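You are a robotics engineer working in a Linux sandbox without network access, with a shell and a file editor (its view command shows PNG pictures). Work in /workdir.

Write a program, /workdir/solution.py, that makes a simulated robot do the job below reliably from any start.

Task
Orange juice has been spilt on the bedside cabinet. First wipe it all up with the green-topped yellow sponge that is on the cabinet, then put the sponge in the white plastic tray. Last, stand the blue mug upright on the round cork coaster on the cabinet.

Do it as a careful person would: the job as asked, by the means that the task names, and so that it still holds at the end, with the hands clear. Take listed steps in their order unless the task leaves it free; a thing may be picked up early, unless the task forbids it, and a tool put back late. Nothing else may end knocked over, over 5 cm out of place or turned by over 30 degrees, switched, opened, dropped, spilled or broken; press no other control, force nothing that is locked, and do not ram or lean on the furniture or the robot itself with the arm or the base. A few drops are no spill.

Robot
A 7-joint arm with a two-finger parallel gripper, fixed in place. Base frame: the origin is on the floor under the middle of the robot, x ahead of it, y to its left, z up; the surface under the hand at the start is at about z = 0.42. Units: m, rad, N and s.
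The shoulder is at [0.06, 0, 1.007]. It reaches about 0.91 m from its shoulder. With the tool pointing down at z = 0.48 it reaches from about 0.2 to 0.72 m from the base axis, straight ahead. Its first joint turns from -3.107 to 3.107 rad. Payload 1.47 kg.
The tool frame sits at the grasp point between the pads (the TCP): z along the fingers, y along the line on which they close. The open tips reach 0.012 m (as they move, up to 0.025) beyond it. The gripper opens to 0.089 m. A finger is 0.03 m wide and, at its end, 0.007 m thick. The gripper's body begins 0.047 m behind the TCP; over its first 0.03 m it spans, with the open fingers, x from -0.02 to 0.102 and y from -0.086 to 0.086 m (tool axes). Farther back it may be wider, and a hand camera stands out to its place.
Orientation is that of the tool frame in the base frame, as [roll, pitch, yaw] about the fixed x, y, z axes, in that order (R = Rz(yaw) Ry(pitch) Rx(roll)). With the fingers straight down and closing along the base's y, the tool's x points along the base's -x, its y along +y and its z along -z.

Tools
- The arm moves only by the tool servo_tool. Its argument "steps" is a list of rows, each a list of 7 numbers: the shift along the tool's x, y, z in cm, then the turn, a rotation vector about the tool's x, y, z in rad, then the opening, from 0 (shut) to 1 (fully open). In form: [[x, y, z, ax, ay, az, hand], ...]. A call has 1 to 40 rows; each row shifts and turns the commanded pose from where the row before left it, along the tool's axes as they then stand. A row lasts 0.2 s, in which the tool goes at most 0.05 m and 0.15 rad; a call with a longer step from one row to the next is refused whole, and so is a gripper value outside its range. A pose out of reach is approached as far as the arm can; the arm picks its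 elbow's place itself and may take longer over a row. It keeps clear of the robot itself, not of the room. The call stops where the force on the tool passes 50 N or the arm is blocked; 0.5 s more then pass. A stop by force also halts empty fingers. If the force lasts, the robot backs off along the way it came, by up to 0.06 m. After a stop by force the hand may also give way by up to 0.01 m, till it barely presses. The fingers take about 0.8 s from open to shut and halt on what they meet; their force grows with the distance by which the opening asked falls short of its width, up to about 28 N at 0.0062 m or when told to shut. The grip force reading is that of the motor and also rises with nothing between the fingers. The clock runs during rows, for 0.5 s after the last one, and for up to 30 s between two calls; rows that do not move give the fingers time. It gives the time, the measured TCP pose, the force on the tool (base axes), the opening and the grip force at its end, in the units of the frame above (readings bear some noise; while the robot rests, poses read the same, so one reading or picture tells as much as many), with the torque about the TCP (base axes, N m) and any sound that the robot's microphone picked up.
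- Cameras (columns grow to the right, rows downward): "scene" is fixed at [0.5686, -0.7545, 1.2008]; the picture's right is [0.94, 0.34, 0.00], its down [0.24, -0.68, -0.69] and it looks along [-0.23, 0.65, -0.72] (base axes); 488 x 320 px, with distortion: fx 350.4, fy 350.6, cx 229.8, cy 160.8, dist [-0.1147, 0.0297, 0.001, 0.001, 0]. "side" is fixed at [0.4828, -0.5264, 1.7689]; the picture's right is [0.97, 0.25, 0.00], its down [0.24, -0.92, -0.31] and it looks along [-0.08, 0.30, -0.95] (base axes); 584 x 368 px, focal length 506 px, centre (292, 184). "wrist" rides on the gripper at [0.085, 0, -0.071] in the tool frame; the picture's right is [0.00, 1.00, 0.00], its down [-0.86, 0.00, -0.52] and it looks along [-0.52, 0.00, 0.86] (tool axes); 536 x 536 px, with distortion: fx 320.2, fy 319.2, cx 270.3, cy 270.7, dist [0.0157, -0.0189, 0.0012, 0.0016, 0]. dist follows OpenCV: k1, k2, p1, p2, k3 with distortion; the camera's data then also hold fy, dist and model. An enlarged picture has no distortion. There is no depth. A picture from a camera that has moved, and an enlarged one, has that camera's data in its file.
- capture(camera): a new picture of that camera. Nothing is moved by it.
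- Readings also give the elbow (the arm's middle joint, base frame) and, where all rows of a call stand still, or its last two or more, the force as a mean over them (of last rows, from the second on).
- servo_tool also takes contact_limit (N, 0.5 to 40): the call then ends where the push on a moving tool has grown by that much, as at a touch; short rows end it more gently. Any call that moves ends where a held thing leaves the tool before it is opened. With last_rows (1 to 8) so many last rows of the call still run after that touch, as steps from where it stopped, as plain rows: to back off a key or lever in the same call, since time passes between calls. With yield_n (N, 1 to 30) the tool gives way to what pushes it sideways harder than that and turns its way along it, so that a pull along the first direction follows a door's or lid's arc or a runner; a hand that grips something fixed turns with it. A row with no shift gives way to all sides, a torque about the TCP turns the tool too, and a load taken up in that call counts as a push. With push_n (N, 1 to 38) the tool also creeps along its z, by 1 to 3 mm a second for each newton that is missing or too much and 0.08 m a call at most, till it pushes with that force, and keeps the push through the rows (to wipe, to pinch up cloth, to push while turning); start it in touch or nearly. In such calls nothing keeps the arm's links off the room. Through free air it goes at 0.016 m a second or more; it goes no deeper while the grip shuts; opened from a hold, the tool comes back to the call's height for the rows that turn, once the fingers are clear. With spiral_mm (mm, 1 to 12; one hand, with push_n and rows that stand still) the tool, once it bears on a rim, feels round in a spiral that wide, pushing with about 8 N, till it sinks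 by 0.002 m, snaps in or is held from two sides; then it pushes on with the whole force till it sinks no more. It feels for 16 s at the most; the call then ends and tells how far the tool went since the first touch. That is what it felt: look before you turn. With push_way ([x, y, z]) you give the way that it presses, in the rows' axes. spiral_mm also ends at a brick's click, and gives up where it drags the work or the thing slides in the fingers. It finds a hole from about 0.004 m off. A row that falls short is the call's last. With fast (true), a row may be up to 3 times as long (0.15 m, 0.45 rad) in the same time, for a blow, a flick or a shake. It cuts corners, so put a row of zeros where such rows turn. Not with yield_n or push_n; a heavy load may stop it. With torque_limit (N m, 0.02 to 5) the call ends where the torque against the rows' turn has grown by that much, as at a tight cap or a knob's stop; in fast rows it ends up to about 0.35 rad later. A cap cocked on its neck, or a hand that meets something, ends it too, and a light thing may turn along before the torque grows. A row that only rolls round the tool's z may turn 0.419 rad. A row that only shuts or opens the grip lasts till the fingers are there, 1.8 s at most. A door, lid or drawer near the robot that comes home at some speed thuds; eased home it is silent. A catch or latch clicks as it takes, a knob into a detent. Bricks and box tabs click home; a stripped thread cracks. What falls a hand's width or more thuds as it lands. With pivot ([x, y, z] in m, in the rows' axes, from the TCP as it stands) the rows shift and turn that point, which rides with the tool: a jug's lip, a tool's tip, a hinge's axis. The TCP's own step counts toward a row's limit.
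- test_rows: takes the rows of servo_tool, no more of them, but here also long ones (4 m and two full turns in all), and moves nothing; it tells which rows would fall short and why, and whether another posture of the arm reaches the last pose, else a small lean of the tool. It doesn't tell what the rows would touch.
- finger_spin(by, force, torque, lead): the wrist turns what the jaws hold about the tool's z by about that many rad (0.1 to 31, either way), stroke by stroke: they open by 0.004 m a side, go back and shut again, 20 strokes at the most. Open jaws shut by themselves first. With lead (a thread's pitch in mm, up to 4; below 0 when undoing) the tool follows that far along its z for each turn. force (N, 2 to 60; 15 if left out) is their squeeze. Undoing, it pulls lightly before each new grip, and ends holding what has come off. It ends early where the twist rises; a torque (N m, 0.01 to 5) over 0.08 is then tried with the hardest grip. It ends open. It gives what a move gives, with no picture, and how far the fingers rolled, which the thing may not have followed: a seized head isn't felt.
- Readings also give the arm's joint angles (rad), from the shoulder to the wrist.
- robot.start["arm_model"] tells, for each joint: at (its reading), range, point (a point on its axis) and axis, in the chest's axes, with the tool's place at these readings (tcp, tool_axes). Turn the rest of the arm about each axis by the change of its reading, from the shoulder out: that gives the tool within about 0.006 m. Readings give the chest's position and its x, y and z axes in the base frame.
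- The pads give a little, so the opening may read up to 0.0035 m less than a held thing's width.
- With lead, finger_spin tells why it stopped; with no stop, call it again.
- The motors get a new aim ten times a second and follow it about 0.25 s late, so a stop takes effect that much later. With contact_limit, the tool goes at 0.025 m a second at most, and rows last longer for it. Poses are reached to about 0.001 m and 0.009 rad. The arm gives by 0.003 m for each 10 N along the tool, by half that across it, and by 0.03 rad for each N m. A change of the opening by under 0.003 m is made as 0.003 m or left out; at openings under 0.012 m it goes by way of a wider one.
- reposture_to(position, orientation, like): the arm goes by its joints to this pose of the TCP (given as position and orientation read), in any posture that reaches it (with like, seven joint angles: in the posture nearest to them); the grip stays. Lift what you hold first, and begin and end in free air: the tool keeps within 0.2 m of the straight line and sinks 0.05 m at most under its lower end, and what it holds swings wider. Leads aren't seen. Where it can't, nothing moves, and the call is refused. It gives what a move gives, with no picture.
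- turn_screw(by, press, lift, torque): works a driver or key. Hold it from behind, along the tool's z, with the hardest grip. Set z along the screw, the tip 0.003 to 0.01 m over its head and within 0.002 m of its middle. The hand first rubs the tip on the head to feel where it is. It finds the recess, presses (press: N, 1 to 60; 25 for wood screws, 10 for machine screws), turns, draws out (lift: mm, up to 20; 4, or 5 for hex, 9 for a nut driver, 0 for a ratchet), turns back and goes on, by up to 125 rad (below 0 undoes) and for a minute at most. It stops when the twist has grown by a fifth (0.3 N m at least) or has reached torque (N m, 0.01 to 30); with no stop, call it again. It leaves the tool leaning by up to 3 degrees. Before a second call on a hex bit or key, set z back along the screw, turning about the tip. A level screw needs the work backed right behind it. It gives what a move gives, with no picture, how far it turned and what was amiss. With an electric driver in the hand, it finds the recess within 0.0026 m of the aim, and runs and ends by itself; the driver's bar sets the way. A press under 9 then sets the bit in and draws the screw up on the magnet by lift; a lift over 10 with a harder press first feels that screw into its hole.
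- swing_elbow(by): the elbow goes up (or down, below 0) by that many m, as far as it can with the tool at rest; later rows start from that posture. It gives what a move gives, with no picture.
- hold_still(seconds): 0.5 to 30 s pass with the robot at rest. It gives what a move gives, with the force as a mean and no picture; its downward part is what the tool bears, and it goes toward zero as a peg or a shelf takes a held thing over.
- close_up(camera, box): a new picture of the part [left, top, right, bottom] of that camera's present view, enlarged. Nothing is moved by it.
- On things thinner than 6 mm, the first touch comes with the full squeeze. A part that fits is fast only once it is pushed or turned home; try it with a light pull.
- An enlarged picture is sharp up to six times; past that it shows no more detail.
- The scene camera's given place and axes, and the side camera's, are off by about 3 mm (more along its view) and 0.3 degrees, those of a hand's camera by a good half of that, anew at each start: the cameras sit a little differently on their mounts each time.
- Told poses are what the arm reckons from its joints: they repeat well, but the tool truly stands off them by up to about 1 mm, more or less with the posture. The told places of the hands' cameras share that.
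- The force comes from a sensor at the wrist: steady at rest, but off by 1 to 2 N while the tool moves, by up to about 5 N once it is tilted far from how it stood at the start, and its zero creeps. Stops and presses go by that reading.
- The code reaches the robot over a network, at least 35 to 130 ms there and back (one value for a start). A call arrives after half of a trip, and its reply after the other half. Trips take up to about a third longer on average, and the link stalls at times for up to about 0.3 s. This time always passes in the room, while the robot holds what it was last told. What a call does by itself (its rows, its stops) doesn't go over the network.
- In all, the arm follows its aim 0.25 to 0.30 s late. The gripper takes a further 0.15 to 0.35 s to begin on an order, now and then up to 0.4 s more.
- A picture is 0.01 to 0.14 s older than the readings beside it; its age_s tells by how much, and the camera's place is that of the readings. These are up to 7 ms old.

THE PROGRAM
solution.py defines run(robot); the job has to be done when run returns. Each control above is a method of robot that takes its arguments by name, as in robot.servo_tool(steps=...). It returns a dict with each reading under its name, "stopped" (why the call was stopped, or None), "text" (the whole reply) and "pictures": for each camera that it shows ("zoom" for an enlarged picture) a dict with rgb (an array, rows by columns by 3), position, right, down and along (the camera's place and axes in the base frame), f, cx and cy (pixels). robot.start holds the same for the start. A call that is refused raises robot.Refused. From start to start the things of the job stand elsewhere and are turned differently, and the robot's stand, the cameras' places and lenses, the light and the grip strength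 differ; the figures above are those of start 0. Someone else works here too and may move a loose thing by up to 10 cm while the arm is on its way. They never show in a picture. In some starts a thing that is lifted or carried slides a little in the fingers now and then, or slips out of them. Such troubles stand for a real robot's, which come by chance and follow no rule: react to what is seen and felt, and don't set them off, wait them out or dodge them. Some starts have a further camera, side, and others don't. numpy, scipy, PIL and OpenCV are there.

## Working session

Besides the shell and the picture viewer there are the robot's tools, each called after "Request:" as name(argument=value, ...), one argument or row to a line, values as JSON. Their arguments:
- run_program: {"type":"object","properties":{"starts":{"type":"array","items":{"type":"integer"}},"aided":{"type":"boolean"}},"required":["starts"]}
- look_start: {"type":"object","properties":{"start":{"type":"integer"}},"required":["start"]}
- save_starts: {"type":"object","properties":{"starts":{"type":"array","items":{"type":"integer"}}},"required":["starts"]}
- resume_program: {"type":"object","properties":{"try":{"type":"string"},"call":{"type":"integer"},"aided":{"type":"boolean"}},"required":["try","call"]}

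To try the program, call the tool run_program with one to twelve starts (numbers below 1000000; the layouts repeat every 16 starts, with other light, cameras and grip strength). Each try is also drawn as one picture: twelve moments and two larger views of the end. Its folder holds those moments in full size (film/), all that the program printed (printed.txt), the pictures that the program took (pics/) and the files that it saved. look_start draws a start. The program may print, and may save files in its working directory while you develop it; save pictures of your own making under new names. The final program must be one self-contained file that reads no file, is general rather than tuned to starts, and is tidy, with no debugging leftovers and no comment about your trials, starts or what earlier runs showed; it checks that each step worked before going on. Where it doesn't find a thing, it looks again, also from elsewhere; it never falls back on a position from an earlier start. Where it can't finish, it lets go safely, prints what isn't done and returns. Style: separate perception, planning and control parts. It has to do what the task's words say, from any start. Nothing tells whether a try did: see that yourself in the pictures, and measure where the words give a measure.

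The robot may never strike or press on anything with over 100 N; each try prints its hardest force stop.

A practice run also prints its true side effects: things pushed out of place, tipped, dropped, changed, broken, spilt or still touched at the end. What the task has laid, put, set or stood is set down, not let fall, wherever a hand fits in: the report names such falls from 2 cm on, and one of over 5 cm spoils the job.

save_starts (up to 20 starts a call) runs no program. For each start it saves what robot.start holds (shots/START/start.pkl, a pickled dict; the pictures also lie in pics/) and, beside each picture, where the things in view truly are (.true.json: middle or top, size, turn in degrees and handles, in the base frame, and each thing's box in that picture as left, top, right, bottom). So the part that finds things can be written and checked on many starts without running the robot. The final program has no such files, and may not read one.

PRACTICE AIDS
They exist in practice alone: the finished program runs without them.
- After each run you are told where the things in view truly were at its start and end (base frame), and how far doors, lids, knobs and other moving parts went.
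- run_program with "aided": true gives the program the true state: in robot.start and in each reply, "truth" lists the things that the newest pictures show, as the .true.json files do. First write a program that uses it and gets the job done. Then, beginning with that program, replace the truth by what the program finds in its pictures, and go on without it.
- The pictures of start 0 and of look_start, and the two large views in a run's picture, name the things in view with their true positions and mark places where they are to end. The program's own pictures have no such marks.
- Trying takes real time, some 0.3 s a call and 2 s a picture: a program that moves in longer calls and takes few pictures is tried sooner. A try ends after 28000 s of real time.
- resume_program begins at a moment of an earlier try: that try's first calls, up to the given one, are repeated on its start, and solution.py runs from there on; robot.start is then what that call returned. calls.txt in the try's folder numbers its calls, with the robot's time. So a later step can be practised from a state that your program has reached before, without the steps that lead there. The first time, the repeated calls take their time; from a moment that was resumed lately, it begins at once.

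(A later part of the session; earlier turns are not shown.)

```bash
cd /workdir && md5sum solution.py dev/sol_031.py && wc -l src/* solution.py && cat src/e_job.py
```

```text
5beb244e0300b9d56b971e5b1a10cc89  solution.py
5beb244e0300b9d56b971e5b1a10cc89  dev/sol_031.py
   201 src/a_head.py
   378 src/b_percept.py
   372 src/c_plan.py
   140 src/d_control.py
   372 src/e_job.py
  1463 solution.py
  2926 total

# ======================================================================================
# The job
# ======================================================================================

OVERVIEW = Pose(0.0, 0.26, 0.8, math.pi / 2)
# Points of the cabinet to look at in a search, each with the heading to look from.
LOOKOUTS = [((0.0, 0.24), 0.5 * math.pi), ((0.0, 0.0), 0.0), ((-0.06, -0.26), 0.0),
            ((-0.06, -0.24), -0.5 * math.pi), ((0.06, 0.26), 0.0), ((-0.08, 0.26), 0.8 * math.pi)]
LOOK_Z = 0.71
WIPE_FORCE = 5.0
ATTEMPTS = 8


class Job:
    """The steps of the job.  Each one checks its result, and can be begun afresh after a setback."""

    def __init__(self, robot):
        self.robot, self.arm = robot, Arm(robot)
        self.spill = self.wet = None
        self.sponge_laid = self.mug_tried = False
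        self.wiped = self.sponge_stowed = self.mug_stood = False

    @property
    def room(self):
        return self.arm.room

    # ---------------------------------------------------------------- looking

    def look_at(self, target, ahead=-0.03, heading=None):
        """Go to where the hand's camera has a point of the cabinet well in sight, and take a picture."""
        arm = self.arm
        like = arm.pose if heading is None else replace(arm.pose, heading=heading)
        arm.travel(plan_view(self.room, target, LOOK_Z, 0.05 if arm.thing else ahead, arm.shape, like))
        return arm.look()

    def search(self, name, finder, near=None):
        """Look for a thing near where it is thought to be, and then from one lookout after another."""
        for target, heading in ([(near.xy, None)] if near else []) + LOOKOUTS:
            found = finder(self.look_at(target, heading=heading))
            if found is not None:
                return found
        raise Setback(f"the {name} is nowhere to be seen")

    def look_for_tray(self, near):
        self.room.tray = self.search("tray", lambda view: find_tray([view], self.room.tray), near)

    def look_for_coaster(self):
        """The room's camera tells roughly where the coaster lies, the hand's camera exactly."""
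        near = self.coaster_in(self.arm.look("scene"), 0.6) or self.room.coaster
        return self.search("coaster", self.coaster_in, near)

    def sponge_in(self, view):
        sponge = find_sponge(view)
        return sponge and find_sponge(view, self.room.floor(sponge))

    def mug_in(self, view):
        rough = spot_mug(view)
        return rough and find_mug(view, self.room.floor(rough))

    def coaster_in(self, view, least_share=0.35):
        view.hide(standing(TRAY_SHAPE * 1.04, self.room.tray))
        if self.arm.thing:
            view.hide(self.arm.pose.outward(self.arm.hold.inward(MUG_BODY * (1.08, 1.08, 1.0))))
        return find_coaster(view, least_share)

    def juice_in(self, view):
        """The wet points in a view and the map of what is in sight, with the known things left out."""
        arm, room = self.arm, self.room
        for shape, place in ((TRAY_SHAPE * 1.04, room.tray), (COASTER_SHAPE * 1.15, room.coaster),
                             (SPONGE_SHAPE * 1.15, room.sponge)):
            if place:
                view.hide(standing(shape, place))
        if arm.thing:
            view.hide(arm.pose.outward(arm.load * 1.2))
        return find_juice(view, self.spill)

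    def get_bearings(self):
        """Find the cabinet, by way of the tray that stands in its middle, and then what is on it."""
        arm = self.arm
        arm.room = Room(Place())
        tray = find_tray([arm.look(camera) for camera in self.robot.start["pictures"]])
        if tray is None:
            arm.move(replace(arm.pose, z=OVERVIEW.z, heading=wrap(arm.pose.heading + 0.7)))
            raise Setback("the tray is nowhere to be seen")
        arm.room = Room(tray if unit(tray.yaw) @ tray.xy > 0 else replace(tray, yaw=wrap(tray.yaw + math.pi)))
        arm.straighten()
        arm.travel(OVERVIEW)
        cabinet = (find_cabinet([arm.look()], Place())
                   or self.search("cabinet", lambda view: find_cabinet([view], Place())))
        room = arm.room = Room(self.room.cabinet.compose(cabinet))
        view = arm.look()
        room.tray = find_tray([view], Place()) or self.search("tray", lambda view: find_tray([view], Place()))
        room.coaster = find_coaster(view) or self.search("coaster", find_coaster)
        room.sponge, room.mug = self.sponge_in(view), self.mug_in(view)

        def spill_in(view):
            wet = self.juice_in(view)[0]
            return wet if len(wet) else None

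        spill = spill_in(view)
        self.spill = self.wet = self.search("spill", spill_in) if spill is None else spill

    # ---------------------------------------------------------------- taking and setting down

    def reach_round(self, thing, goal, short=0.0):
        """Feel the open fingers forward to the goal, or to so far short of it; at an edge, try beside it."""
        arm = self.arm
        for aside in (0.0, 0.003, -0.003):
            if aside:
                back = goal.inward(arm.pose.position) * (1.0, 0.0, 1.0) + (0.0, aside, -0.006)
                arm.move(goal.shifted(*(goal.rotation @ back)))
            if not arm.feel(goal.stepped(aside), 4.0) or np.linalg.norm(arm.pose.position - goal.position) < short:
                return
        raise Setback(f"the fingers met something at the {thing.name}")

    def close_in(self, thing, place, hold, stages, refind):
        """Lower the open fingers round a thing, and look at it anew from each stage above the hold."""
        arm, planned, floor = self.arm, place, self.room.floor(place)
        arm.travel(hold.on(place, floor).shifted(dz=stages[0]))
        for stage in (*stages[1:], 0.0):
            place = refind(arm.look())
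            if place is None or place.distance(planned) > 0.008 or abs(place.yaw - planned.yaw) > 0.12:
                raise Setback(f"the {thing.name} is not where it was")
            self.reach_round(thing, hold.on(place, floor).shifted(dz=stage))

    def check_hold(self):
        """Make sure that the thing is still in the hand, and note how far the mug has slid in the fingers."""
        arm = self.arm
        thing = arm.thing
        if not arm.grips(thing):
            arm.release()
            raise Setback(f"the {thing.name} is not in the hand")
        hold = measure_hold(arm.look(), arm.pose, arm.hold) if thing is MUG else None
        if hold and np.linalg.norm(hold.position - arm.hold.position) > 0.007:
            arm.hold = hold

    def hover(self, spot, stand_off=0.0):
        """Carry the load to above the spot, or to so far short of it, as the hand's camera sees it."""
        arm = self.arm
        landing, _ = plan_landing(self.room, spot, arm.hold, arm.thing.bulges, arm.pose)
        goal = arm.raised(landing).shifted(*(-stand_off * unit(landing.heading)))
        goal = self.room.eased(goal, arm.shape, 0.03 + stand_off)
        arm.travel(goal, goal.z)
        self.check_hold()

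    def set_down(self, spot):
        """Lower the load from where it hovers until it stands on the spot, let go and rise."""
        arm, room = self.arm, self.room
        for stage, leeway in ((0.045, 0.01), (0.02, 0.003), (-0.015, 0.0)):
            landing, cost = plan_landing(room, spot, arm.hold, arm.thing.bulges, arm.pose, np.radians((-5, 0, 5)))
            if cost > NO_ROOM:
                raise Setback(f"there is no room to set the {arm.thing.name} down")
            goal = landing.shifted(dz=stage)
            touched = arm.feel(room.eased(goal, arm.shape, leeway) if leeway else goal, arm.thing.touch)
            self.check_hold()
            if touched:
                break
        if not touched or arm.pose.outward(arm.load)[:, 2].min() > room.floor(spot) + arm.thing.sag:
            raise Setback(f"the {arm.thing.name} did not come down on its place")
        arm.release()
        if arm.feel(arm.pose.shifted(dz=0.05), 6.0):
            raise Setback("the fingers are caught")

    def park(self, retakes):
        """Set the load down on a free place."""
        arm = self.arm
        place = plan_free_place(self.room, arm.thing, arm.hold, retakes)
        goal = arm.raised(arm.hold.on(place, TOP_Z))
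        arm.travel(goal, goal.z)
        self.check_hold()
        self.set_down(place)

    # ---------------------------------------------------------------- the sponge

    def take_sponge(self):
        arm, room = self.arm, self.room
        sponge = room.sponge = self.search("sponge", self.sponge_in, room.sponge)
        hold, opening = plan_sponge_hold(room, sponge, self.wet)

        def refind(view):
            seen = self.sponge_in(view)
            return seen and replace(seen, yaw=sponge.yaw + wrap(2 * (seen.yaw - sponge.yaw)) / 2)

        arm.asked_opening = opening
        self.close_in(SPONGE, sponge, hold, (0.095, 0.045), refind)
        arm.grip(SPONGE_HOLD_OPENING)
        arm.thing, arm.hold, room.sponge = SPONGE, replace(hold, y=0.0, roll=0.0), None
        pose = arm.pose
        arm.move(pose.shifted(dz=0.04), replace(pose, z=pose.z + 0.08, roll=0.0), stride=0.02)
        self.check_hold()

    def juice_left(self):
        """The points that are still wet; what is hidden or in shadow is looked at again from another side."""
        unseen, wet = self.spill, []
        for heading in (None, 0.5 * math.pi, 0.0, math.pi):
            points, top = self.juice_in(self.look_at((unseen.min(0) + unseen.max(0)) / 2, heading=heading))
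            wet.append(points)
            unseen = unseen[~top.seen[top.cells(unseen)]]
            if len(unseen) < 0.01 * len(self.spill):
                break
        if len(unseen) > 0.3 * len(self.spill):
            raise Setback("a part of the spill is out of sight")
        return np.vstack(wet)

    def wipe_up(self):
        arm = self.arm
        if not arm.thing:
            self.take_sponge()
        corners = plan_strokes(self.room, self.wet, arm.hold, arm.shape, arm.pose)
        arm.travel(corners[0].shifted(dz=0.035), CARRY_Z + SPONGE_HOLD_HEIGHT)
        self.check_hold()
        if not arm.feel(corners[0].shifted(dz=-0.01), SPONGE.touch):
            raise Setback("the sponge did not come down on the cabinet")
        arm.rub(corners[1:] + corners[-2::-1] + corners[1:], WIPE_FORCE)
        wet = self.juice_left()
        if len(wet):
            self.wet, self.spill = wet, np.vstack([self.spill, wet])
            raise Setback("some juice is left")
        self.wet, self.wiped = None, True

    def stow_sponge(self):
        arm, room = self.arm, self.room
        self.sponge_stowed = False
        if not self.sponge_laid:
            if not arm.thing:
                self.take_sponge()
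            self.hover(room.tray)
            tray = find_tray([arm.look("scene")], room.tray)
            if tray is None or tray.distance(room.tray) > 0.025:
                self.look_for_tray(tray or room.tray)
                self.hover(room.tray)
            self.set_down(room.tray)
            self.sponge_laid = True
        room.sponge = self.search("sponge", spot_sponge, room.tray)
        self.sponge_stowed = self.sponge_laid = room.in_tray(room.sponge)
        if not self.sponge_stowed:
            raise Setback("the sponge is not in the tray")

    # ---------------------------------------------------------------- the mug

    def lift_mug(self, thing, hold):
        arm = self.arm
        arm.grip(0.0)
        arm.thing, arm.hold = thing, hold
        self.check_hold()
        arm.move(*plan_lift(self.room, arm.pose, arm.raised(arm.pose), arm.shape), stride=0.015)
        self.check_hold()

    def take_mug(self, mug):
        room = self.room
        floor, room.mug = room.floor(mug), None
        hold = plan_mug_hold(room, mug, plan_mug_spot(room, room.coaster))

        def refind(view):
            seen = find_rim(view, mug, floor)
            return seen and replace(seen, yaw=mug.yaw)

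        self.close_in(MUG, mug, hold, (0.09, 0.055), refind)
        self.lift_mug(MUG, hold)

    def take_fallen_mug(self, mug, views):
        arm = self.arm
        for _ in range(3):
            hold, arm.asked_opening, width = plan_righting_hold(self.room, mug)
            arm.travel(mug.compose(hold).stepped(ahead=-0.08))
            views.append(arm.look())
            planned, mug = mug, fit_mug(views, Place(*mug.outward(MUG_MIDDLE)[:2]))
            if mug is None:
                break
            if np.abs(mug.outward(MUG_SHAPE) - planned.outward(MUG_SHAPE)).max() < 0.02:
                self.reach_round(MUG, mug.compose(hold), short=0.008)
                self.lift_mug(replace(MUG, width=width, sag=0.03), hold)
                return
        raise Setback("the mug is not where it was")

    def right_mug(self):
        """Make sure that the mug stands upright.  Where it has to be, it is first laid where there is more room."""
        arm, room = self.arm, self.room
        room.mug = None
        self.look_for_tray(room.tray)
        for _ in range(3):
            near = self.search("mug", spot_mug, spot_mug(arm.look("scene")))
            views = [self.look_at(near.xy, heading=heading) for heading in (-0.5 * math.pi, 0.0, 0.5 * math.pi)]
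            rims = [rim for rim in map(self.mug_in, views) if rim]
            mug = fit_mug(views, rims[0] if rims else near)
            if mug is None:
                raise Setback("the mug is not to be seen on the cabinet")
            if mug.rotation[2, 2] > 0.5 and any(a.distance(b) < 0.006 for a, b in itertools.combinations(rims, 2)):
                return
            self.take_fallen_mug(mug, views)
            if can_stand_up(arm.hold):
                self.park(UPRIGHT_HOLDS)
            else:
                arm.thing, arm.hold = plan_lying(arm.thing, arm.hold)
                self.park(LYING_HOLDS)
        raise Setback("the mug does not stand upright")

    def stand_mug(self):
        arm, room = self.arm, self.room
        if arm.thing is not MUG:
            if self.mug_tried:
                self.let_go()
                self.right_mug()
                self.stow_sponge()
            self.mug_tried = True
            self.take_mug(self.search("mug", self.mug_in, spot_mug(arm.look("scene"))))
        self.hover(room.coaster, stand_off=0.05)
        room.coaster = self.coaster_in(arm.look()) or self.look_for_coaster()
        spot = plan_mug_spot(room, room.coaster)
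        if plan_landing(room, spot, arm.hold, HANDLE_SHAPE, arm.pose)[1] > NO_ROOM:
            self.park(UPRIGHT_HOLDS)
            raise Setback("the mug has to be taken with another hold")
        self.hover(spot)
        self.set_down(spot)
        view = self.look_at(spot.xy)
        mug = find_rim(view, spot, room.floor(spot))
        view.hide(standing(MUG_BODY * (1.06, 1.06, 1.0), mug or spot, room.floor(spot)))
        room.coaster = self.coaster_in(view, 0.2) or room.coaster
        if mug is None or mug.distance(room.coaster) > COASTER_RADIUS - MUG_RADIUS + 0.002:
            raise Setback("the mug does not stand on the coaster")
        self.mug_stood = True

    # ---------------------------------------------------------------- setbacks

    def recover(self):
        """Rise into free air, and see whether the hand still holds its load."""
        arm = self.arm
        with suppress(Setback):
            if arm.thing:
                self.check_hold()
        height = max(arm.pose.z, TRAVEL_Z - 0.02)
        if arm.pose.z < height:
            arm.feel(arm.pose.at(height), 8.0)
        if arm.pose.z < height - 0.01:
            arm.feel(replace(arm.pose, x=arm.pose.x / 2, z=height), 8.0)

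    def persist(self, step):
        """Run a step until it has worked, or else end with an empty hand; tells whether it has worked."""
        for _ in range(ATTEMPTS):
            try:
                step()
                return True
            except (Setback, self.robot.Refused) as setback:
                print("Setback:", setback)
                self.recover()
        self.let_go()
        return False

    def let_go(self):
        """Set down what the hand holds: on a free place if that works, else on what is below it."""
        arm = self.arm
        with suppress(Setback, self.robot.Refused):
            if arm.thing:
                self.park([arm.hold])
        if arm.thing:
            arm.feel(arm.pose.at(TOP_Z + 0.02), arm.thing.touch)
            arm.release()
        self.recover()


def run(robot):
    job = Job(robot)
    if job.persist(job.get_bearings):
        for step in (job.wipe_up, job.stow_sponge, job.stand_mug):
            job.persist(step)
    results = {"wiping up the juice": job.wiped, "putting the sponge in the tray": job.sponge_stowed,
               "standing the mug on the coaster": job.mug_stood}
    if all(results.values()):
        print("Done: the juice is wiped up, the sponge is in the tray and the mug stands on the coaster.")
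    else:
        print("Not done:", "; ".join(name for name, done in results.items() if not done))
```

```bash
cd /workdir && cat src/a_head.py src/b_percept.py | head -420
```

```text
"""Wipe up the juice with the sponge, put the sponge in the tray, stand the mug on the coaster.

The file has five parts: models, perception, planning, control and the job itself.
Lengths are in m, angles in rad.  Places are given in the cabinet's frame: the origin lies
under the middle of its top, x points to the wall, y along the wall to the bed, z up from the floor.
"""
import itertools
import math
from contextlib import suppress
from dataclasses import astuple, dataclass, replace
from functools import cached_property, lru_cache

import cv2
import numpy as np
from scipy import ndimage, optimize
from scipy.spatial.transform import Rotation

# ======================================================================================
# Models: the sizes of things, frames and poses
# ======================================================================================

TOP_Z = 0.42
CABINET_SIZE = (0.39, 0.74)
TRAY_SIZE, TRAY_HEIGHT, TRAY_WALL, TRAY_FLOOR = (0.303, 0.255), 0.06, 0.028, 0.008
SPONGE_SIZE = (0.09, 0.06, 0.032)
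COASTER_RADIUS, COASTER_HEIGHT = 0.05, 0.006
MUG_RADIUS, MUG_HEIGHT, HANDLE_WIDTH = 0.039, 0.095, 0.013
FULL_OPENING = 0.0887
TURNS = np.radians(np.arange(0, 360, 5))


class Setback(Exception):
    """Something did not go as planned; the step has to be begun afresh."""


def wrap(angle):
    return (angle + math.pi) % (2 * math.pi) - math.pi


def unit(angle):
    return np.array([math.cos(angle), math.sin(angle)])


def about_z(angle):
    c, s = math.cos(angle), math.sin(angle)
    return np.array([[c, -s, 0.0], [s, c, 0.0], [0.0, 0.0, 1.0]])


@dataclass(frozen=True)
class Place:
    """Where a thing is and how it is turned, seen from above; it also serves as a frame."""
    x: float = 0.0
    y: float = 0.0
    yaw: float = 0.0

    @property
    def xy(self):
        return np.array([self.x, self.y])

    def outward(self, points):
        """Points of this frame, in the frame around it."""
        return np.asarray(points, float) @ about_z(self.yaw).T + (self.x, self.y, 0.0)

    def inward(self, points):
        """Points of the frame around it, in this frame."""
        return (np.asarray(points, float) - (self.x, self.y, 0.0)) @ about_z(self.yaw)

    def compose(self, other):
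        x, y, _ = self.outward((other.x, other.y, 0.0))
        return Place(x, y, self.yaw + other.yaw)

    def distance(self, other):
        return math.hypot(self.x - other.x, self.y - other.y)


@dataclass(frozen=True)
class Pose:
    """A pose of the tool in the cabinet's frame or, as a hold, in the frame of the thing that it holds.

    heading is where the camera's side of the hand points.  With lean and roll at 0 the fingers point
    straight down.  With lean above 0 the wrist tilts away from the camera's side; roll tilts it sideways.
    The same six numbers also serve to tell how a fallen mug lies.
    """
    x: float
    y: float
    z: float
    heading: float
    lean: float = 0.0
    roll: float = 0.0

    @classmethod
    def of(cls, position, rotation):
        roll, pitch, heading = Rotation.from_matrix(rotation).as_euler("xyz")
        return cls(*position, heading, -pitch, wrap(roll - math.pi))

    @property
    def position(self):
        return np.array([self.x, self.y, self.z])

    @cached_property
    def rotation(self):
        return Rotation.from_euler("xyz", (math.pi + self.roll, -self.lean, self.heading)).as_matrix()

    def at(self, z):
        return replace(self, z=z)

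    def shifted(self, dx=0.0, dy=0.0, dz=0.0):
        return replace(self, x=self.x + dx, y=self.y + dy, z=self.z + dz)

    def stepped(self, aside=0.0, ahead=0.0):
        """The pose shifted along the line on which the fingers close, and along the fingers."""
        return self.shifted(*(self.rotation @ (0.0, aside, ahead)))

    def compose(self, other):
        return Pose.of(self.outward(other.position), self.rotation @ other.rotation)

    def outward(self, points):
        """Points of the tool's frame, in the frame around it."""
        return np.asarray(points, float) @ self.rotation.T + self.position

    def inward(self, points):
        """Points of the frame around it, in the tool's frame."""
        return (np.asarray(points, float) - self.position) @ self.rotation

    def on(self, place, floor):
        """Where this hold on a thing puts the tool when the thing stands at the place, on a floor of that height."""
        x, y, z = place.outward(self.position)
        return replace(self, x=x, y=y, z=z + floor, heading=self.heading + place.yaw)


def block(low, high, spacing=0.012):
    """Points all over the faces of a box."""
    axes = [np.linspace(a, b, max(2, math.ceil(abs(b - a) / spacing) + 1)) for a, b in zip(low, high)]
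    points = np.stack(np.meshgrid(*axes, indexing="ij"), -1)
    inner = np.zeros(points.shape[:3], bool)
    inner[1:-1, 1:-1, 1:-1] = True
    return points[~inner]


def rings(radius, heights, count=24):
    angles = np.arange(count) * 2 * math.pi / count
    return np.array([(*(radius * unit(a)), z) for z in heights for a in angles])


def finger_shape(opening, side):
    """Points on one finger with its knuckle, in the tool's frame."""
    ahead, knuckle = 0.013 * (1 - (opening / FULL_OPENING) ** 2.5), 0.061 - 0.17 * opening
    profile = [(0.012, 0.007, 0.015), (0.0, 0.011, 0.015), (-0.015, 0.014, 0.015), (-0.03, 0.02, 0.015),
               (-0.045, 0.028, 0.012), (-0.062, knuckle, 0.008), (-0.08, knuckle, 0.008)]
    return np.array([(x, side * (opening / 2 + y), z + ahead)
                     for z, thickness, half in profile for x in (-half, 0.0, half) for y in (0.0, thickness)])


PALM_SHAPE = block((-0.022, -0.05, -0.13), (0.022, 0.05, -0.047), 0.02)
HAND_BODY = np.vstack([PALM_SHAPE,
                       block((-0.057, -0.018, -0.125), (-0.03, 0.018, -0.083), 0.02),
                       block((0.068, -0.017, -0.095), (0.102, 0.017, -0.052), 0.017),
                       block((0.09, -0.014, -0.101), (0.113, 0.014, -0.08), 0.03),
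                       rings(0.041, np.arange(-0.13, -0.31, -0.025), 12)])


@lru_cache(maxsize=16)
def hand_shape(opening):
    return np.vstack([HAND_BODY, finger_shape(opening, -1), finger_shape(opening, 1)])


# A mug that stands at the origin with its handle along x.
MUG_MIDDLE = np.array([0.0, 0.0, MUG_HEIGHT / 2])
MUG_BODY = rings(MUG_RADIUS, np.linspace(0.0, MUG_HEIGHT, 6))
MUG_ENDS = rings(MUG_RADIUS - 0.0007, (0.002, MUG_HEIGHT - 0.001)).reshape(2, -1, 3)  # where its blue ends
MUG_HANDLE = np.array([(0.04, 0, 0.072), (0.046, 0, 0.075), (0.054, 0, 0.078), (0.062, 0, 0.076), (0.069, 0, 0.069),
                       (0.072, 0, 0.058), (0.070, 0, 0.046), (0.063, 0, 0.035), (0.053, 0, 0.027), (0.04, 0, 0.022)])
HANDLE_SHAPE = np.vstack([MUG_HANDLE + (0.005, y, 0.0) for y in (-0.007, 0.007)])
MUG_SHAPE = np.vstack([MUG_BODY, HANDLE_SHAPE])
SPONGE_SHAPE = block((-SPONGE_SIZE[0] / 2, -SPONGE_SIZE[1] / 2 - 0.002, 0.0),
                     (SPONGE_SIZE[0] / 2, SPONGE_SIZE[1] / 2 + 0.002, SPONGE_SIZE[2]), 0.016)
TRAY_SHAPE = block((-TRAY_SIZE[0] / 2, -TRAY_SIZE[1] / 2, 0.0),
                   (TRAY_SIZE[0] / 2, TRAY_SIZE[1] / 2, TRAY_HEIGHT), 0.05)
COASTER_SHAPE = rings(COASTER_RADIUS, (0.0, COASTER_HEIGHT))


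@dataclass(frozen=True, eq=False)
class Thing:
    """A thing to carry."""
    name: str
    shape: np.ndarray
    bulges: np.ndarray  # the points that take up other room as it is turned
    width: float  # the opening of the fingers that hold it
    touch: float  # the force that tells that it has come down, in N
    sag: float  # how far it may hang below where it is thought to


SPONGE = Thing("sponge", SPONGE_SHAPE, SPONGE_SHAPE, 0.046, 2.0, 0.03)
MUG = Thing("mug", MUG_SHAPE, HANDLE_SHAPE, 2 * MUG_RADIUS, 3.0, 0.012)


def standing(shape, place, z=TOP_Z, scale=1.0):
    """The points of a shape that stands at a place, on a surface of height z."""
    return place.outward(shape * scale) + (0.0, 0.0, z)


# ======================================================================================
# Perception: from pictures to places
# ======================================================================================

class View:
    """One picture with its camera, referred to a frame that is given in the base frame."""

    def __init__(self, picture, frame):
        self.rgb = np.asarray(picture["rgb"], np.float32)
        self.origin = frame.inward(picture["position"])
        axes = np.array([picture["right"], picture["down"], picture["along"]], float)
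        self.axes = axes @ about_z(frame.yaw)
        self.focal = np.array([picture["f"], picture.get("fy", picture["f"])], float)
        self.centre = np.array([picture["cx"], picture["cy"]], float)
        self.dist = np.array(picture.get("dist", np.zeros(5)), float)
        self.clear = np.ones(self.rgb.shape[:2], np.uint8)

    def project(self, points):
        """The pixels of points; those far outside the field of view land outside the picture."""
        local = (np.asarray(points, float) - self.origin) @ self.axes.T
        depth = np.maximum(local[..., 2], 1e-3)
        x, y = local[..., 0] / depth, local[..., 1] / depth
        r2 = np.minimum(x * x + y * y, 1.6)
        k1, k2, p1, p2, k3 = self.dist
        radial = 1 + r2 * (k1 + r2 * (k2 + r2 * k3))
        x, y = np.clip(x, -3, 3), np.clip(y, -3, 3)
        bent = np.stack([x * radial + 2 * p1 * x * y + p2 * (r2 + 2 * x * x),
                         y * radial + 2 * p2 * x * y + p1 * (r2 + 2 * y * y)], -1)
        return bent * self.focal + self.centre

    def outline(self, points):
        """The mask of the pixels that the convex hull of the points covers."""
        hull = cv2.convexHull(np.round(self.project(points) * 8).astype(np.int32))
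        return cv2.fillConvexPoly(np.zeros_like(self.clear), hull, 1, shift=3).view(bool)

    def trace(self, points, width):
        """The mask of the pixels that a rod of that width covers, which runs through the points."""
        line = np.round(self.project(points) * 8).astype(np.int32)
        thickness = math.ceil(width * self.focal[0] / np.linalg.norm(points[0] - self.origin))
        return cv2.polylines(np.zeros_like(self.clear), [line], False, 1, thickness, shift=3).view(bool)

    def hide(self, points):
        self.clear[self.outline(points)] = 0

    def sample(self, points):
        """The colours at a 2-D array of points, and which of the points are in sight."""
        pixels = self.project(points).astype(np.float32)
        rgb = cv2.remap(self.rgb, pixels, None, cv2.INTER_LINEAR, borderMode=cv2.BORDER_REPLICATE)
        return rgb, cv2.remap(self.clear, pixels, None, cv2.INTER_NEAREST) > 0


class Map:
    """A view redrawn from straight above, true to scale at height z; rows run along x."""

    def __init__(self, view, z, size, cell, middle=Place()):
        self.cell, self.middle = cell, middle
        self.half = np.round(np.array(size) / 2 / cell).astype(int)
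        x, y = np.meshgrid(*[np.arange(-n, n + 1) * cell for n in self.half], indexing="ij")
        self.points = middle.outward(np.stack([x, y, np.full_like(x, z)], -1))
        self.rgb, self.seen = view.sample(self.points)

    def place(self, row, column, yaw=0.0):
        x, y = (np.array([row, column]) - self.half) * self.cell
        return self.middle.compose(Place(x, y, yaw))

    def cells(self, xy):
        """The rows and columns of points."""
        local = self.middle.inward(np.column_stack([xy, np.zeros(len(xy))]))[:, :2]
        return tuple((np.round(local / self.cell).astype(int) + self.half).T)

    def smooth(self, layer, sigma):
        return cv2.GaussianBlur(layer.astype(np.float32), (0, 0), sigma / self.cell)


def hues(rgb, grain=4.0):
    """log(red / green) and log(green / blue): colour without brightness."""
    level = np.log(rgb + grain)
    return level[..., 0] - level[..., 1], level[..., 1] - level[..., 2]


def is_green(rgb):
    red, yellow = hues(rgb, 0.7)
    return (red < -0.27) & (yellow > 0.1)


def is_green_or_yellow(rgb):
    red, yellow = hues(rgb, 15.0)
    return is_green(rgb) | (yellow > 0.5) & (red < 0.3 * yellow)


def is_blue(rgb):
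    red, yellow = hues(rgb)
    return (yellow < -0.3) & (red + yellow < -0.55)


def blobs(mask, least=1):
    """The connected parts of a mask that have at least so many cells, largest first."""
    count, labels, stats, _ = cv2.connectedComponentsWithStats(mask.astype(np.uint8))
    order = sorted(range(1, count), key=lambda i: -stats[i, cv2.CC_STAT_AREA])
    return [labels == i for i in order if stats[i, cv2.CC_STAT_AREA] >= least]


def peak(layer):
    return np.unravel_index(np.argmax(layer), layer.shape)


def fit_rectangle(views, z, size, guess, reach, turns, cell, bright):
    """The place near guess where a level rectangle best fits straight edges, and its score (0 to 1).

    It is tried at the given turns (in degrees).  With bright, only edges that are brighter on the inner side count.
    """
    best = (guess, 0.0)
    half = np.round(np.array(size) / 2 / cell).astype(int)
    steps = int(round(reach / cell))
    for turn in turns:
        score, turned = 0.0, replace(guess, yaw=guess.yaw + math.radians(turn))
        for view in views:
            top = Map(view, z, np.array(size) + 2 * reach + 8 * cell, cell, turned)
            level = top.smooth(np.log(top.rgb.min(-1) + 8.0), 0.7 * cell)
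            usable = ndimage.binary_erosion(top.seen, iterations=2)
            for axis in (0, 1):
                step = (np.roll(level, -1, axis) - np.roll(level, 1, axis)) * usable
                step = ndimage.uniform_filter1d(step, int(0.04 / cell) | 1, axis=1 - axis)
                for side in (-1, 1):
                    edge = np.tanh(np.maximum(-side * step, 0) / 0.3 if bright else np.abs(step) / 0.15)
                    edge = ndimage.uniform_filter1d(edge, 2 * half[1 - axis] + 1, axis=1 - axis)
                    row, column = top.half + side * half * np.eye(2, dtype=int)[axis]
                    score = score + edge[row - steps:row + steps + 1, column - steps:column + steps + 1]
        score /= 4 * len(views)
        index = peak(score)
        if score[index] > best[1]:
            best = (top.place(*(top.half + index - steps)), float(score[index]))
    return best


def fit_circle(top, layer, radius, gap, contrast):
    """Where a circle best parts high values of the layer within it from low ones around it.

    Gives the place, the mean fit (up to 1) of the part in sight and that part's share.
    """
    total, count, directions = 0.0, 0.0, 48
    for angle in np.arange(directions) * 2 * math.pi / directions:
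        shifts = [tuple(-np.round(r * unit(angle) / top.cell).astype(int)) for r in (radius - gap, radius + gap)]
        inner, outer = (np.roll(layer, shift, (0, 1)) for shift in shifts)
        usable = np.roll(top.seen, shifts[0], (0, 1)) & np.roll(top.seen, shifts[1], (0, 1))
        total = total + np.tanh((inner - outer) / contrast) * usable
        count = count + usable
    border = int((radius + gap) / top.cell) + 1
    score = np.zeros_like(layer)
    score[border:-border, border:-border] = top.smooth(total, 0.8 * top.cell)[border:-border, border:-border]
    index = peak(score)
    return top.place(*index), float(total[index] / max(count[index], 1)), float(count[index] / directions)


def on_cabinet(points, margin=0.0):
    return np.all(np.abs(np.asarray(points)[..., :2]) < np.array(CABINET_SIZE) / 2 + margin, -1)


def find_tray(views, guess=None):
    """The tray's place by its white rim, near guess or anywhere within the arm's reach."""
    z = TOP_Z + TRAY_HEIGHT
    if guess is None:
        guess, _ = fit_rectangle(views, z, TRAY_SIZE, Place(0.4, 0.0), 0.55, range(-90, 90, 5), 0.007, True)
    else:
        guess, _ = fit_rectangle(views, z, TRAY_SIZE, guess, 0.12, range(-30, 31, 5), 0.005, True)
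    tray, score = fit_rectangle(views, z, TRAY_SIZE, guess, 0.02, range(-4, 5), 0.003, True)
    return tray if score > 0.35 else None


def find_cabinet(views, guess):
    """The cabinet's place by the edges of its top."""
    guess, _ = fit_rectangle(views, TOP_Z, CABINET_SIZE, guess, 0.1, range(-8, 9), 0.004, False)
    cabinet, score = fit_rectangle(views, TOP_Z, CABINET_SIZE, guess, 0.01, np.arange(-1.5, 1.6, 0.5), 0.002, False)
    return cabinet if score > 0.25 else None


def find_sponge(view, floor=TOP_Z):
    """The place of the sponge, lying wholly in sight on a surface of the given height; yaw is along it.

    It is known by its green top or, where that is tilted or turned down, by its whole outline.
    """
    for has_colour, height, under, over in ((is_green, 0.0285, 0.008, 0.014), (is_green_or_yellow, 0.022, 0.016, 0.03)):
        top = Map(view, floor + height, np.add(CABINET_SIZE, 0.06), 0.0015)
        mask = ndimage.binary_fill_holes(has_colour(top.smooth(top.rgb, 0.001)) & top.seen)
        least = 0.6 * SPONGE_SIZE[0] * SPONGE_SIZE[1] / top.cell ** 2
        for blob in blobs(ndimage.binary_opening(mask, iterations=2), least):
            (row, column), sides, angle = cv2.minAreaRect(np.argwhere(blob).astype(np.float32))
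            error = np.sort(sides)[::-1] * top.cell - SPONGE_SIZE[:2]
            whole = has_colour is is_green or top.seen[ndimage.binary_dilation(blob, iterations=2)].all()
            if whole and np.all(error > -under) and np.all(error < over):
                return top.place(row, column, math.radians(angle + (90 if sides[1] > sides[0] else 0)))
    return None


def find_coaster(view, least_share=0.7):
    """The coaster's place by its round edge, of which at least that share has to be in sight."""
    coaster = Place()
    for size, cell in ((np.add(CABINET_SIZE, 0.04), 0.002), ((0.125, 0.125), 0.0008)):
        top = Map(view, TOP_Z + COASTER_HEIGHT - 0.001, size, cell, coaster)
        rgb = top.smooth(top.rgb, 0.0012)
        top.seen &= ~ndimage.binary_dilation(is_blue(rgb), iterations=round(0.002 / cell))
        if not top.seen.any():
            return None
        orange = (rgb[..., 0] - rgb[..., 2]) / (np.median(rgb[top.seen, 0]) + 10.0)
        coaster, quality, share = fit_circle(top, orange, COASTER_RADIUS, 0.003, 0.2)
    return coaster if quality > 0.6 and share > least_share else None


def find_juice(view, known=None):
    """The points of the cabinet's top that are orange with juice, and a map of what was in sight and well lit.

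    Specks count only near a puddle or near the known wet points.
    """
    top = Map(view, TOP_Z, CABINET_SIZE, 0.002)
    top.seen &= on_cabinet(top.points, -0.004)
    if top.seen.sum() < 500:
        return np.empty((0, 2)), top
    red, green, blue = np.moveaxis(top.smooth(top.rgb, 0.0015), -1, 0)
    scale = np.median(red[top.seen]) + 10.0
```

```bash
cd /workdir && cat src/a_head.py src/b_percept.py | sed -n 421,600p; cat src/d_control.py; cat dev/build.sh dev/ed.py dev/t32.py dev/drop.py
```

```text
    orange, reddish = [(layer - np.median(layer[top.seen])) / scale for layer in (red - blue, red - green)]
    wet = top.seen & (orange > 0.19) & (reddish > 0.08) & (reddish > 0.2 * orange) & (green > blue)
    puddles = sum(blobs(wet & (orange > 0.3), 0.0002 / top.cell ** 2), np.zeros_like(wet))
    if known is not None:
        puddles[top.cells(known)] = True
    near = ndimage.distance_transform_edt(~puddles) * top.cell < 0.05 if puddles.any() else puddles
    wet = sum(blobs(wet & near, 3), np.zeros_like(wet))
    top.seen &= red > 0.55 * scale
    return top.points[ndimage.binary_fill_holes(wet), :2], top


def spot_colour(view, has_colour, z, least_area):
    """The middle of the largest patch of a colour on the cabinet, taken to be at height z."""
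    top = Map(view, z, np.add(CABINET_SIZE, 0.1), 0.002)
    mask = has_colour(top.smooth(top.rgb, 0.0015)) & top.seen
    parts = blobs(ndimage.binary_closing(mask, iterations=3), least_area / top.cell ** 2)
    return top.place(*np.argwhere(parts[0]).mean(0)) if parts else None


def spot_sponge(view):
    """The rough place of the sponge, however it lies."""
    return find_sponge(view, TOP_Z + TRAY_FLOOR) or spot_colour(view, is_green_or_yellow, TOP_Z + SPONGE_SIZE[2], 0.002)


def spot_mug(view):
    """The rough place of the mug, however it lies."""
    return spot_colour(view, is_blue, TOP_Z + 0.55 * MUG_HEIGHT, 0.0001)


def find_rim(view, near, floor=TOP_Z):
    """The place of the upright mug by the blue ring round its white lip."""
    coarse, fine = (0.25, 0.0008, 0.002, (0.0372, 0.0384)), (0.1, 0.0004, 0.0016, (0.037, 0.038, 0.039, 0.04))
    for size, cell, gap, radii in (coarse, fine):
        top = Map(view, floor + MUG_HEIGHT - 0.001, (size, size), cell, replace(near, yaw=0.0))
        warmth = top.smooth(sum(hues(top.rgb, 8.0)), 0.0005)
        not_blue = np.minimum(warmth, np.median(warmth))
        fits = [fit_circle(top, not_blue, radius, gap, 0.15) for radius in radii]
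        near, quality, share = max(fits, key=lambda fit: fit[1] * fit[2])
    return near if quality > 0.48 and share > 0.6 else None


def find_handle(view, mug, floor=TOP_Z):
    """Which way the handle points, from the blue that shows outside the mug's body."""
    body = view.outline(standing(MUG_BODY, mug, floor, (1.06, 1.06, 1.0)))
    angles = np.radians(np.arange(0, 360, 2))
    points = np.array([standing(MUG_HANDLE[1:-1], replace(mug, yaw=angle), floor) for angle in angles])
    rgb, seen = view.sample(points)
    pixels = view.project(points).astype(np.float32)
    seen &= cv2.remap(body.astype(np.uint8), pixels, None, cv2.INTER_NEAREST) == 0
    votes = ndimage.gaussian_filter1d((is_blue(rgb) & seen).sum(1).astype(float), 2.5, mode="wrap")
    return wrap(float(angles[np.argmax(votes)])) if votes.max() > 1.0 else None


def find_mug(view, floor=TOP_Z):
    """The place of the upright mug; yaw is where its handle points."""
    rough = spot_mug(view)
    mug = rough and find_rim(view, rough, floor)
    handle = mug and find_handle(view, mug, floor)
    return None if handle is None else replace(mug, yaw=handle)


def draw_mug(view, mug):
    """The masks of the blue body, the handle and the end that a mug in this pose shows, and which end that is.

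    The foot counts as -1, the mouth as 1 and neither as 0.
    """
    height = mug.inward(view.origin)[2]
    facing = int(height > MUG_HEIGHT) - int(height < 0)
    body = view.outline(mug.outward(MUG_ENDS.reshape(-1, 3)))
    handle = view.trace(mug.outward(MUG_HANDLE), 0.01) & ~body
    end = np.zeros_like(body)
    if facing:
        end = view.outline(mug.outward(MUG_ENDS[int(facing > 0)] * (0.96, 0.96, 1.0)))
    return body & ~end, handle, end, facing


def fit_mug(views, near):
    """The pose of the mug, however it lies on the cabinet, that best explains its blue in several views, or None.

    Its foot is told from its white mouth by being beige, and by the curve of the handle.
    """
    around, sights = standing(rings(0.12, (0.0, 0.14)), near), []
    for view in views:
        rgb = cv2.GaussianBlur(view.rgb, (0, 0), 0.8)
        blue = is_blue(rgb) & view.outline(around) & (view.clear > 0)
        if blue.sum() > 100:
            sights.append((view, blue, np.tanh((0.22 - sum(hues(rgb))) / 0.1) * ~blue))
    if len(sights) < 2:
        return None

    def pose_of(values):
        rotation = Rotation.from_euler("ZYZ", values[3:]).as_matrix()
        return Pose.of(0.05 * values[:3] - rotation @ MUG_MIDDLE, rotation)

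    def misfit(values):
        mug, shares = pose_of(values), []
        for view, blue, white in sights:
            body, handle, end, facing = draw_mug(view, mug)
            differs, area = ((body | handle) ^ blue) & (view.clear > 0), np.count_nonzero(body | blue)
            wrong = np.count_nonzero(differs) - 0.7 * np.count_nonzero(differs & handle)
            shares.append(wrong / area + 0.015 * math.tanh(-facing * white[end].sum() / (0.15 * area)))
        return np.mean(shares) + 20 * max(0.0, TOP_Z - 0.003 - mug.outward(MUG_SHAPE)[:, 2].min())

    def refined(values, step):
        options = {"initial_simplex": np.vstack([values, values + step * np.eye(6)]), "xatol": 0.01, "fatol": 0.001}
        values = optimize.minimize(misfit, values, method="Nelder-Mead", options=options).x
        return min((values + (0, 0, 0, 0, flip, spin) for flip in (0, math.pi) for spin in TURNS), key=misfit)

    def off_the_blue(point):
        return np.concatenate([view.project(point) - np.argwhere(blue).mean(0)[::-1] for view, blue, _ in sights])

    on_end = np.array([near.x, near.y, TOP_Z + 0.003]) + MUG_MIDDLE
    middle = optimize.least_squares(off_the_blue, on_end, x_scale=0.01).x
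    if middle[2] < TOP_Z - 0.03:
        return None
    guesses = [np.array([*(point / 0.05), *angles])
               for point, tilts in ((middle, np.linspace(0.2, 2.94, 7)), (on_end, (0.03, 3.11)))
               for angles in itertools.product(TURNS[::6], tilts, TURNS[::18])]
    best = min((refined(refined(guess, 0.25), 0.15) for guess in sorted(guesses, key=misfit)[:4]), key=misfit)
    return pose_of(refined(refined(best, 0.15), -0.1))


def measure_hold(view, pose, hold):
    """How the mug, taken with that hold, now sits in the hand; None if the edges of its lip and foot are not seen.

    It can slide between the fingers, and tilt about the line on which they close.
    """
    level = np.log(view.rgb + 8.0)
    whiteness = 2 * level[..., 0] - level[..., 2]
    lip = hold.inward(rings(MUG_RADIUS - 0.0008, (MUG_HEIGHT - 0.001,), 48))
    foot = hold.inward([(*(MUG_RADIUS * unit(hold.heading - angle)), 0.003) for angle in np.linspace(-1.1, 1.1, 20)])

    def fits(slides, gap):
        ahead, aside, drop, tilt = slides.T[..., None]
        layer, contrasts = cv2.GaussianBlur(whiteness, (0, 0), gap / 2), []
        for edge in (lip, foot):
            x = np.cos(tilt) * edge[:, 0] + np.sin(tilt) * edge[:, 2] + ahead
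            z = np.cos(tilt) * edge[:, 2] - np.sin(tilt) * edge[:, 0] + drop
            pixels = view.project(pose.outward(np.stack([x, edge[:, 1] + aside, z], -1)))
            tangent = np.gradient(pixels, axis=1)
            normal = tangent[..., ::-1] * (1, -1) / np.linalg.norm(tangent, axis=-1, keepdims=True)
            light, dark = (cv2.remap(layer, (pixels + side * gap * normal).astype(np.float32), None, cv2.INTER_LINEAR,
                                     borderMode=cv2.BORDER_REPLICATE) for side in (1, -1))
            contrasts.append(np.tanh(np.maximum(light - dark, 0) / 0.8))
        return np.hstack(contrasts).mean(1) - 2.0 * slides[:, 3] ** 2 - 2.0 * np.abs(slides[:, 0])

    wide = (np.arange(-0.021, 0.022, 0.0015), (-0.0015, 0.0, 0.0015), np.arange(-0.012, 0.05, 0.0015),
            np.arange(-0.27, 0.28, 0.03))
    fine = np.linspace(-0.003, 0.003, 9)
    best = np.zeros(4)
    for gap, steps in ((5.0, wide), (3.0, (fine, fine[::2], fine, 13 * fine))):
        slides = best + np.array(list(itertools.product(*steps)))
        quality = np.concatenate([fits(part, gap) for part in np.array_split(slides, 8)])
        best = slides[np.argmax(quality)]
    if quality.max() < 0.3:
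        return None
    ahead, _, drop, tilt = best
    rotation = hold.rotation @ Rotation.from_rotvec((0.0, -tilt, 0.0)).as_matrix()
    return Pose.of(hold.position - rotation @ (ahead, 0.0, drop), rotation)

# ======================================================================================
# Control: the arm, the gripper and the cameras
# ======================================================================================

TRAVEL_Z, CARRY_Z = 0.6, 0.525
ROWS_PER_CALL, ROWS_PER_LEG = 40, 5
WIPE_STRIDE = 0.015


class Arm:
    """Takes the tool through poses of the cabinet's frame, and knows what it holds."""

    def __init__(self, robot):
        self.robot, self.readings = robot, robot.start
        self.room = Room(Place())
        self.asked_opening = FULL_OPENING
        self.thing = self.hold = None

    @property
    def pose(self):
        """The measured pose; its heading tells which way round the wrist is twisted."""
        cabinet, joints = self.room.cabinet, self.readings["joint angles"]
        rotation = about_z(-cabinet.yaw) @ Rotation.from_euler("xyz", self.readings["orientation"]).as_matrix()
        pose = Pose.of(cabinet.inward(self.readings["position"]), rotation)
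        twisted = self.room.azimuth(pose) - joints[4] - joints[6]
        return replace(pose, heading=twisted + wrap(pose.heading - twisted))

    @property
    def opening(self):
        return min(self.readings["opening"], FULL_OPENING)

    @property
    def load(self):
        """Points on what the hand holds, in the tool's frame."""
        return self.hold.inward(self.thing.shape) if self.thing else np.empty((0, 3))

    @property
    def shape(self):
        return np.vstack([hand_shape(self.opening), self.load])

    def grips(self, thing):
        """Whether the fingers bear on something as wide as that thing."""
        return abs(self.opening - thing.width) < 0.006 and self.readings["grasp_force"] > 2.5

    def raised(self, pose):
        """The pose at the height at which the load passes over all that is on the cabinet."""
        return pose.shifted(dz=CARRY_Z - pose.outward(self.load)[:, 2].min())

    def look(self, camera="wrist"):
        """A new picture, with the hand marked as hiding what is behind it."""
        view, pose = View(self.robot.capture(camera=camera)["pictures"][camera], self.room.cabinet), self.pose
        for side in (-1, 1):
            view.hide(pose.outward(finger_shape(self.opening, side) * (1.3, 1.0, 1.0) + (0, 0, 0.003)))
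        if camera != "wrist":
            view.hide(pose.outward(HAND_BODY))
        return view

    def follow(self, start, poses, **options):
        """Run through closely spaced poses, a row for each; gives the reason if the robot stops short."""
        rows = []
        for last, pose in zip([start] + poses, poses):
            shift = last.rotation.T @ (pose.position - last.position)
            turn = Rotation.from_matrix(last.rotation.T @ pose.rotation).as_rotvec()
            rows.append([float(value) for value in (*(100 * shift), *turn, self.asked_opening / FULL_OPENING)])
        for first in range(0, len(rows), ROWS_PER_CALL):
            self.readings = self.robot.servo_tool(steps=rows[first:first + ROWS_PER_CALL], **options)
            if self.readings["stopped"]:
                return self.readings["stopped"]
        return None

    def move(self, *goals, stride=0.03):
        """Go through free air along straight lines."""
        start = self.pose
        poses = through([start, *goals], stride, 0.13)
        stop = self.follow(start, poses + poses[-1:] * 2)
        if stop:
            raise Setback(f"the arm {stop}")
        if np.abs(self.pose.outward(np.eye(3) * 0.1) - goals[-1].outward(np.eye(3) * 0.1)).max() > 0.012:
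            raise Setback("the arm did not get where it was sent")

    def straighten(self):
        """Where there is room for it, untwist the arm about the joints whose axes have come into line.

        That keeps the elbow the right way round and the wrist's housing turned towards the shoulder.
        """
        worst = math.inf
        for _ in range(6):
            joints = np.array(self.readings["joint angles"])
            twists = joints[[2, 4]] * (abs(joints[1]) < 0.45, 1.0)
            last, worst = worst, np.abs(twists).max()
            if not SWIVEL_LIMIT < worst < last - 0.1 or self.room.gap(self.pose.outward(self.shape)) < 0.035:
                return
            joints[[2, 4]] -= np.clip(twists, -0.7, 0.7)
            joints[[0, 6]] += np.clip(twists, -0.7, 0.7)
            try:
                self.readings = self.robot.reposture_to(position=self.readings["position"],
                                                        orientation=self.readings["orientation"],
                                                        like=np.clip(joints, -3.05, 3.05).tolist())
            except self.robot.Refused:
                return
            if self.readings["stopped"]:
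                raise Setback(f"the arm {self.readings['stopped']}")

    def travel(self, goal, height=TRAVEL_Z):
        """Go by a planned route, in legs so short that the arm cannot twist far before it is straightened."""
        route = plan_route(self.room, self.pose, goal, self.shape, height)
        poses = through([self.pose, *route], 0.029, 0.125)
        for first in range(0, len(poses), ROWS_PER_LEG):
            self.move(*poses[first:first + ROWS_PER_LEG])
            self.straighten()

    def feel(self, goal, force):
        """Go slowly towards the goal; tells whether something is in the way, felt twice with that force."""
        for _ in range(2):
            start = self.pose
            goal = replace(goal, heading=start.heading + wrap(goal.heading - start.heading))
            poses = between(start, goal, 0.004, 0.03)
            if not self.follow(start, poses + poses[-1:], contact_limit=force):
                return False
        return True

    def grip(self, opening):
        self.asked_opening = opening
        pose = self.pose
        self.follow(pose, [pose] * 3)

    def release(self):
        self.thing = self.hold = None
        self.grip(FULL_OPENING)

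    def rub(self, corners, force):
        """Press straight down with a steady force and slide through the given poses."""
        start = self.pose
        poses = through([start] + [pose.at(start.z) for pose in corners], WIPE_STRIDE, 0.1)
        down = (-start.rotation[2]).tolist()
        stop = self.follow(start, [start] * 4 + poses + poses[-1:], push_n=force, push_way=down)
        if stop:
            raise Setback(f"the wiping {stop}")

cd /workdir; cat src/[a-e]_*.py > dev/core.py; cat dev/core.py "$@" > solution.py
def sub(path, old, new, count=1):
    path='src/'+path+'.py'; s=open(path).read(); assert s.count(old)>=1, (path, old); open(path,'w').write(s.replace(old,new,count))
def swap(path, start, end, new):
    path='src/'+path+'.py'; s=open(path).read(); a=s.index(start); b=s.index(end,a) if end else len(s); open(path,'w').write(s[:a]+new+s[b:])
from lk import *
for L in looks('0[23][50]_*'):
    if 'juice_left' in L.who:
        out=[]
        tr=Place(0.001,-0.009,0); co=L.true('coaster')
        for hide_tray,hide_co in ((1,1),(0,1),(1,0)):
            v=L.view; v.hide(L.pose.outward(L.hold.inward(SPONGE_SHAPE)*1.2))
            if hide_tray: v.hide(standing(TRAY_SHAPE*1.04,tr))
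            if hide_co and co: v.hide(standing(COASTER_SHAPE*1.15,co[0]))
            out.append(len(find_juice(v,np.array([[-0.1,0.27]]))[0]))
        print(L.run,L.n,'both hidden / tray not / coaster not',out)

# ---- development: deliberate drops ----
import random
_DROPS = [1]
_follow = Arm.follow
_STATE = {"left": None}
def _follow2(self, start, poses, **options):
    if self.thing is MUG and _DROPS[0] > 0 and not options and len(poses) > 3:
        if _STATE["left"] is None:
            rnd = random.Random(int(abs(self.robot.start["joint angles"][0] * 1000 + self.robot.start["position"][1] * 1e4)) + _DROPS[0] + _SEED)
            _STATE["left"] = rnd.randint(*_RANGE)
        if _STATE["left"] < len(poses) - 2:
            k = _STATE["left"]; _DROPS[0] -= 1; _STATE["left"] = None
            rows = []
            for i, (last, pose) in enumerate(zip([start] + poses, poses)):
                shift = last.rotation.T @ (pose.position - last.position)
                turn = Rotation.from_matrix(last.rotation.T @ pose.rotation).as_rotvec()
                rows.append([float(v) for v in (*(100 * shift), *turn, 0.0 if i < k else 1.0)])
            self.readings = self.robot.servo_tool(steps=rows[:min(k + 6, 40)])
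            self.readings = self.robot.hold_still(seconds=1.5)
            self.asked_opening = FULL_OPENING
            print("DROPPED near", np.round(poses[k].position, 3))
            return "let it fall"
        _STATE["left"] -= len(poses) - 2
    return _follow(self, start, poses, **options)
Arm.follow = _follow2
def _skip(self):
    self.wet, self.wiped = None, True
Job.wipe_up = _skip
_SEED, _RANGE = 3, (4, 36)
```

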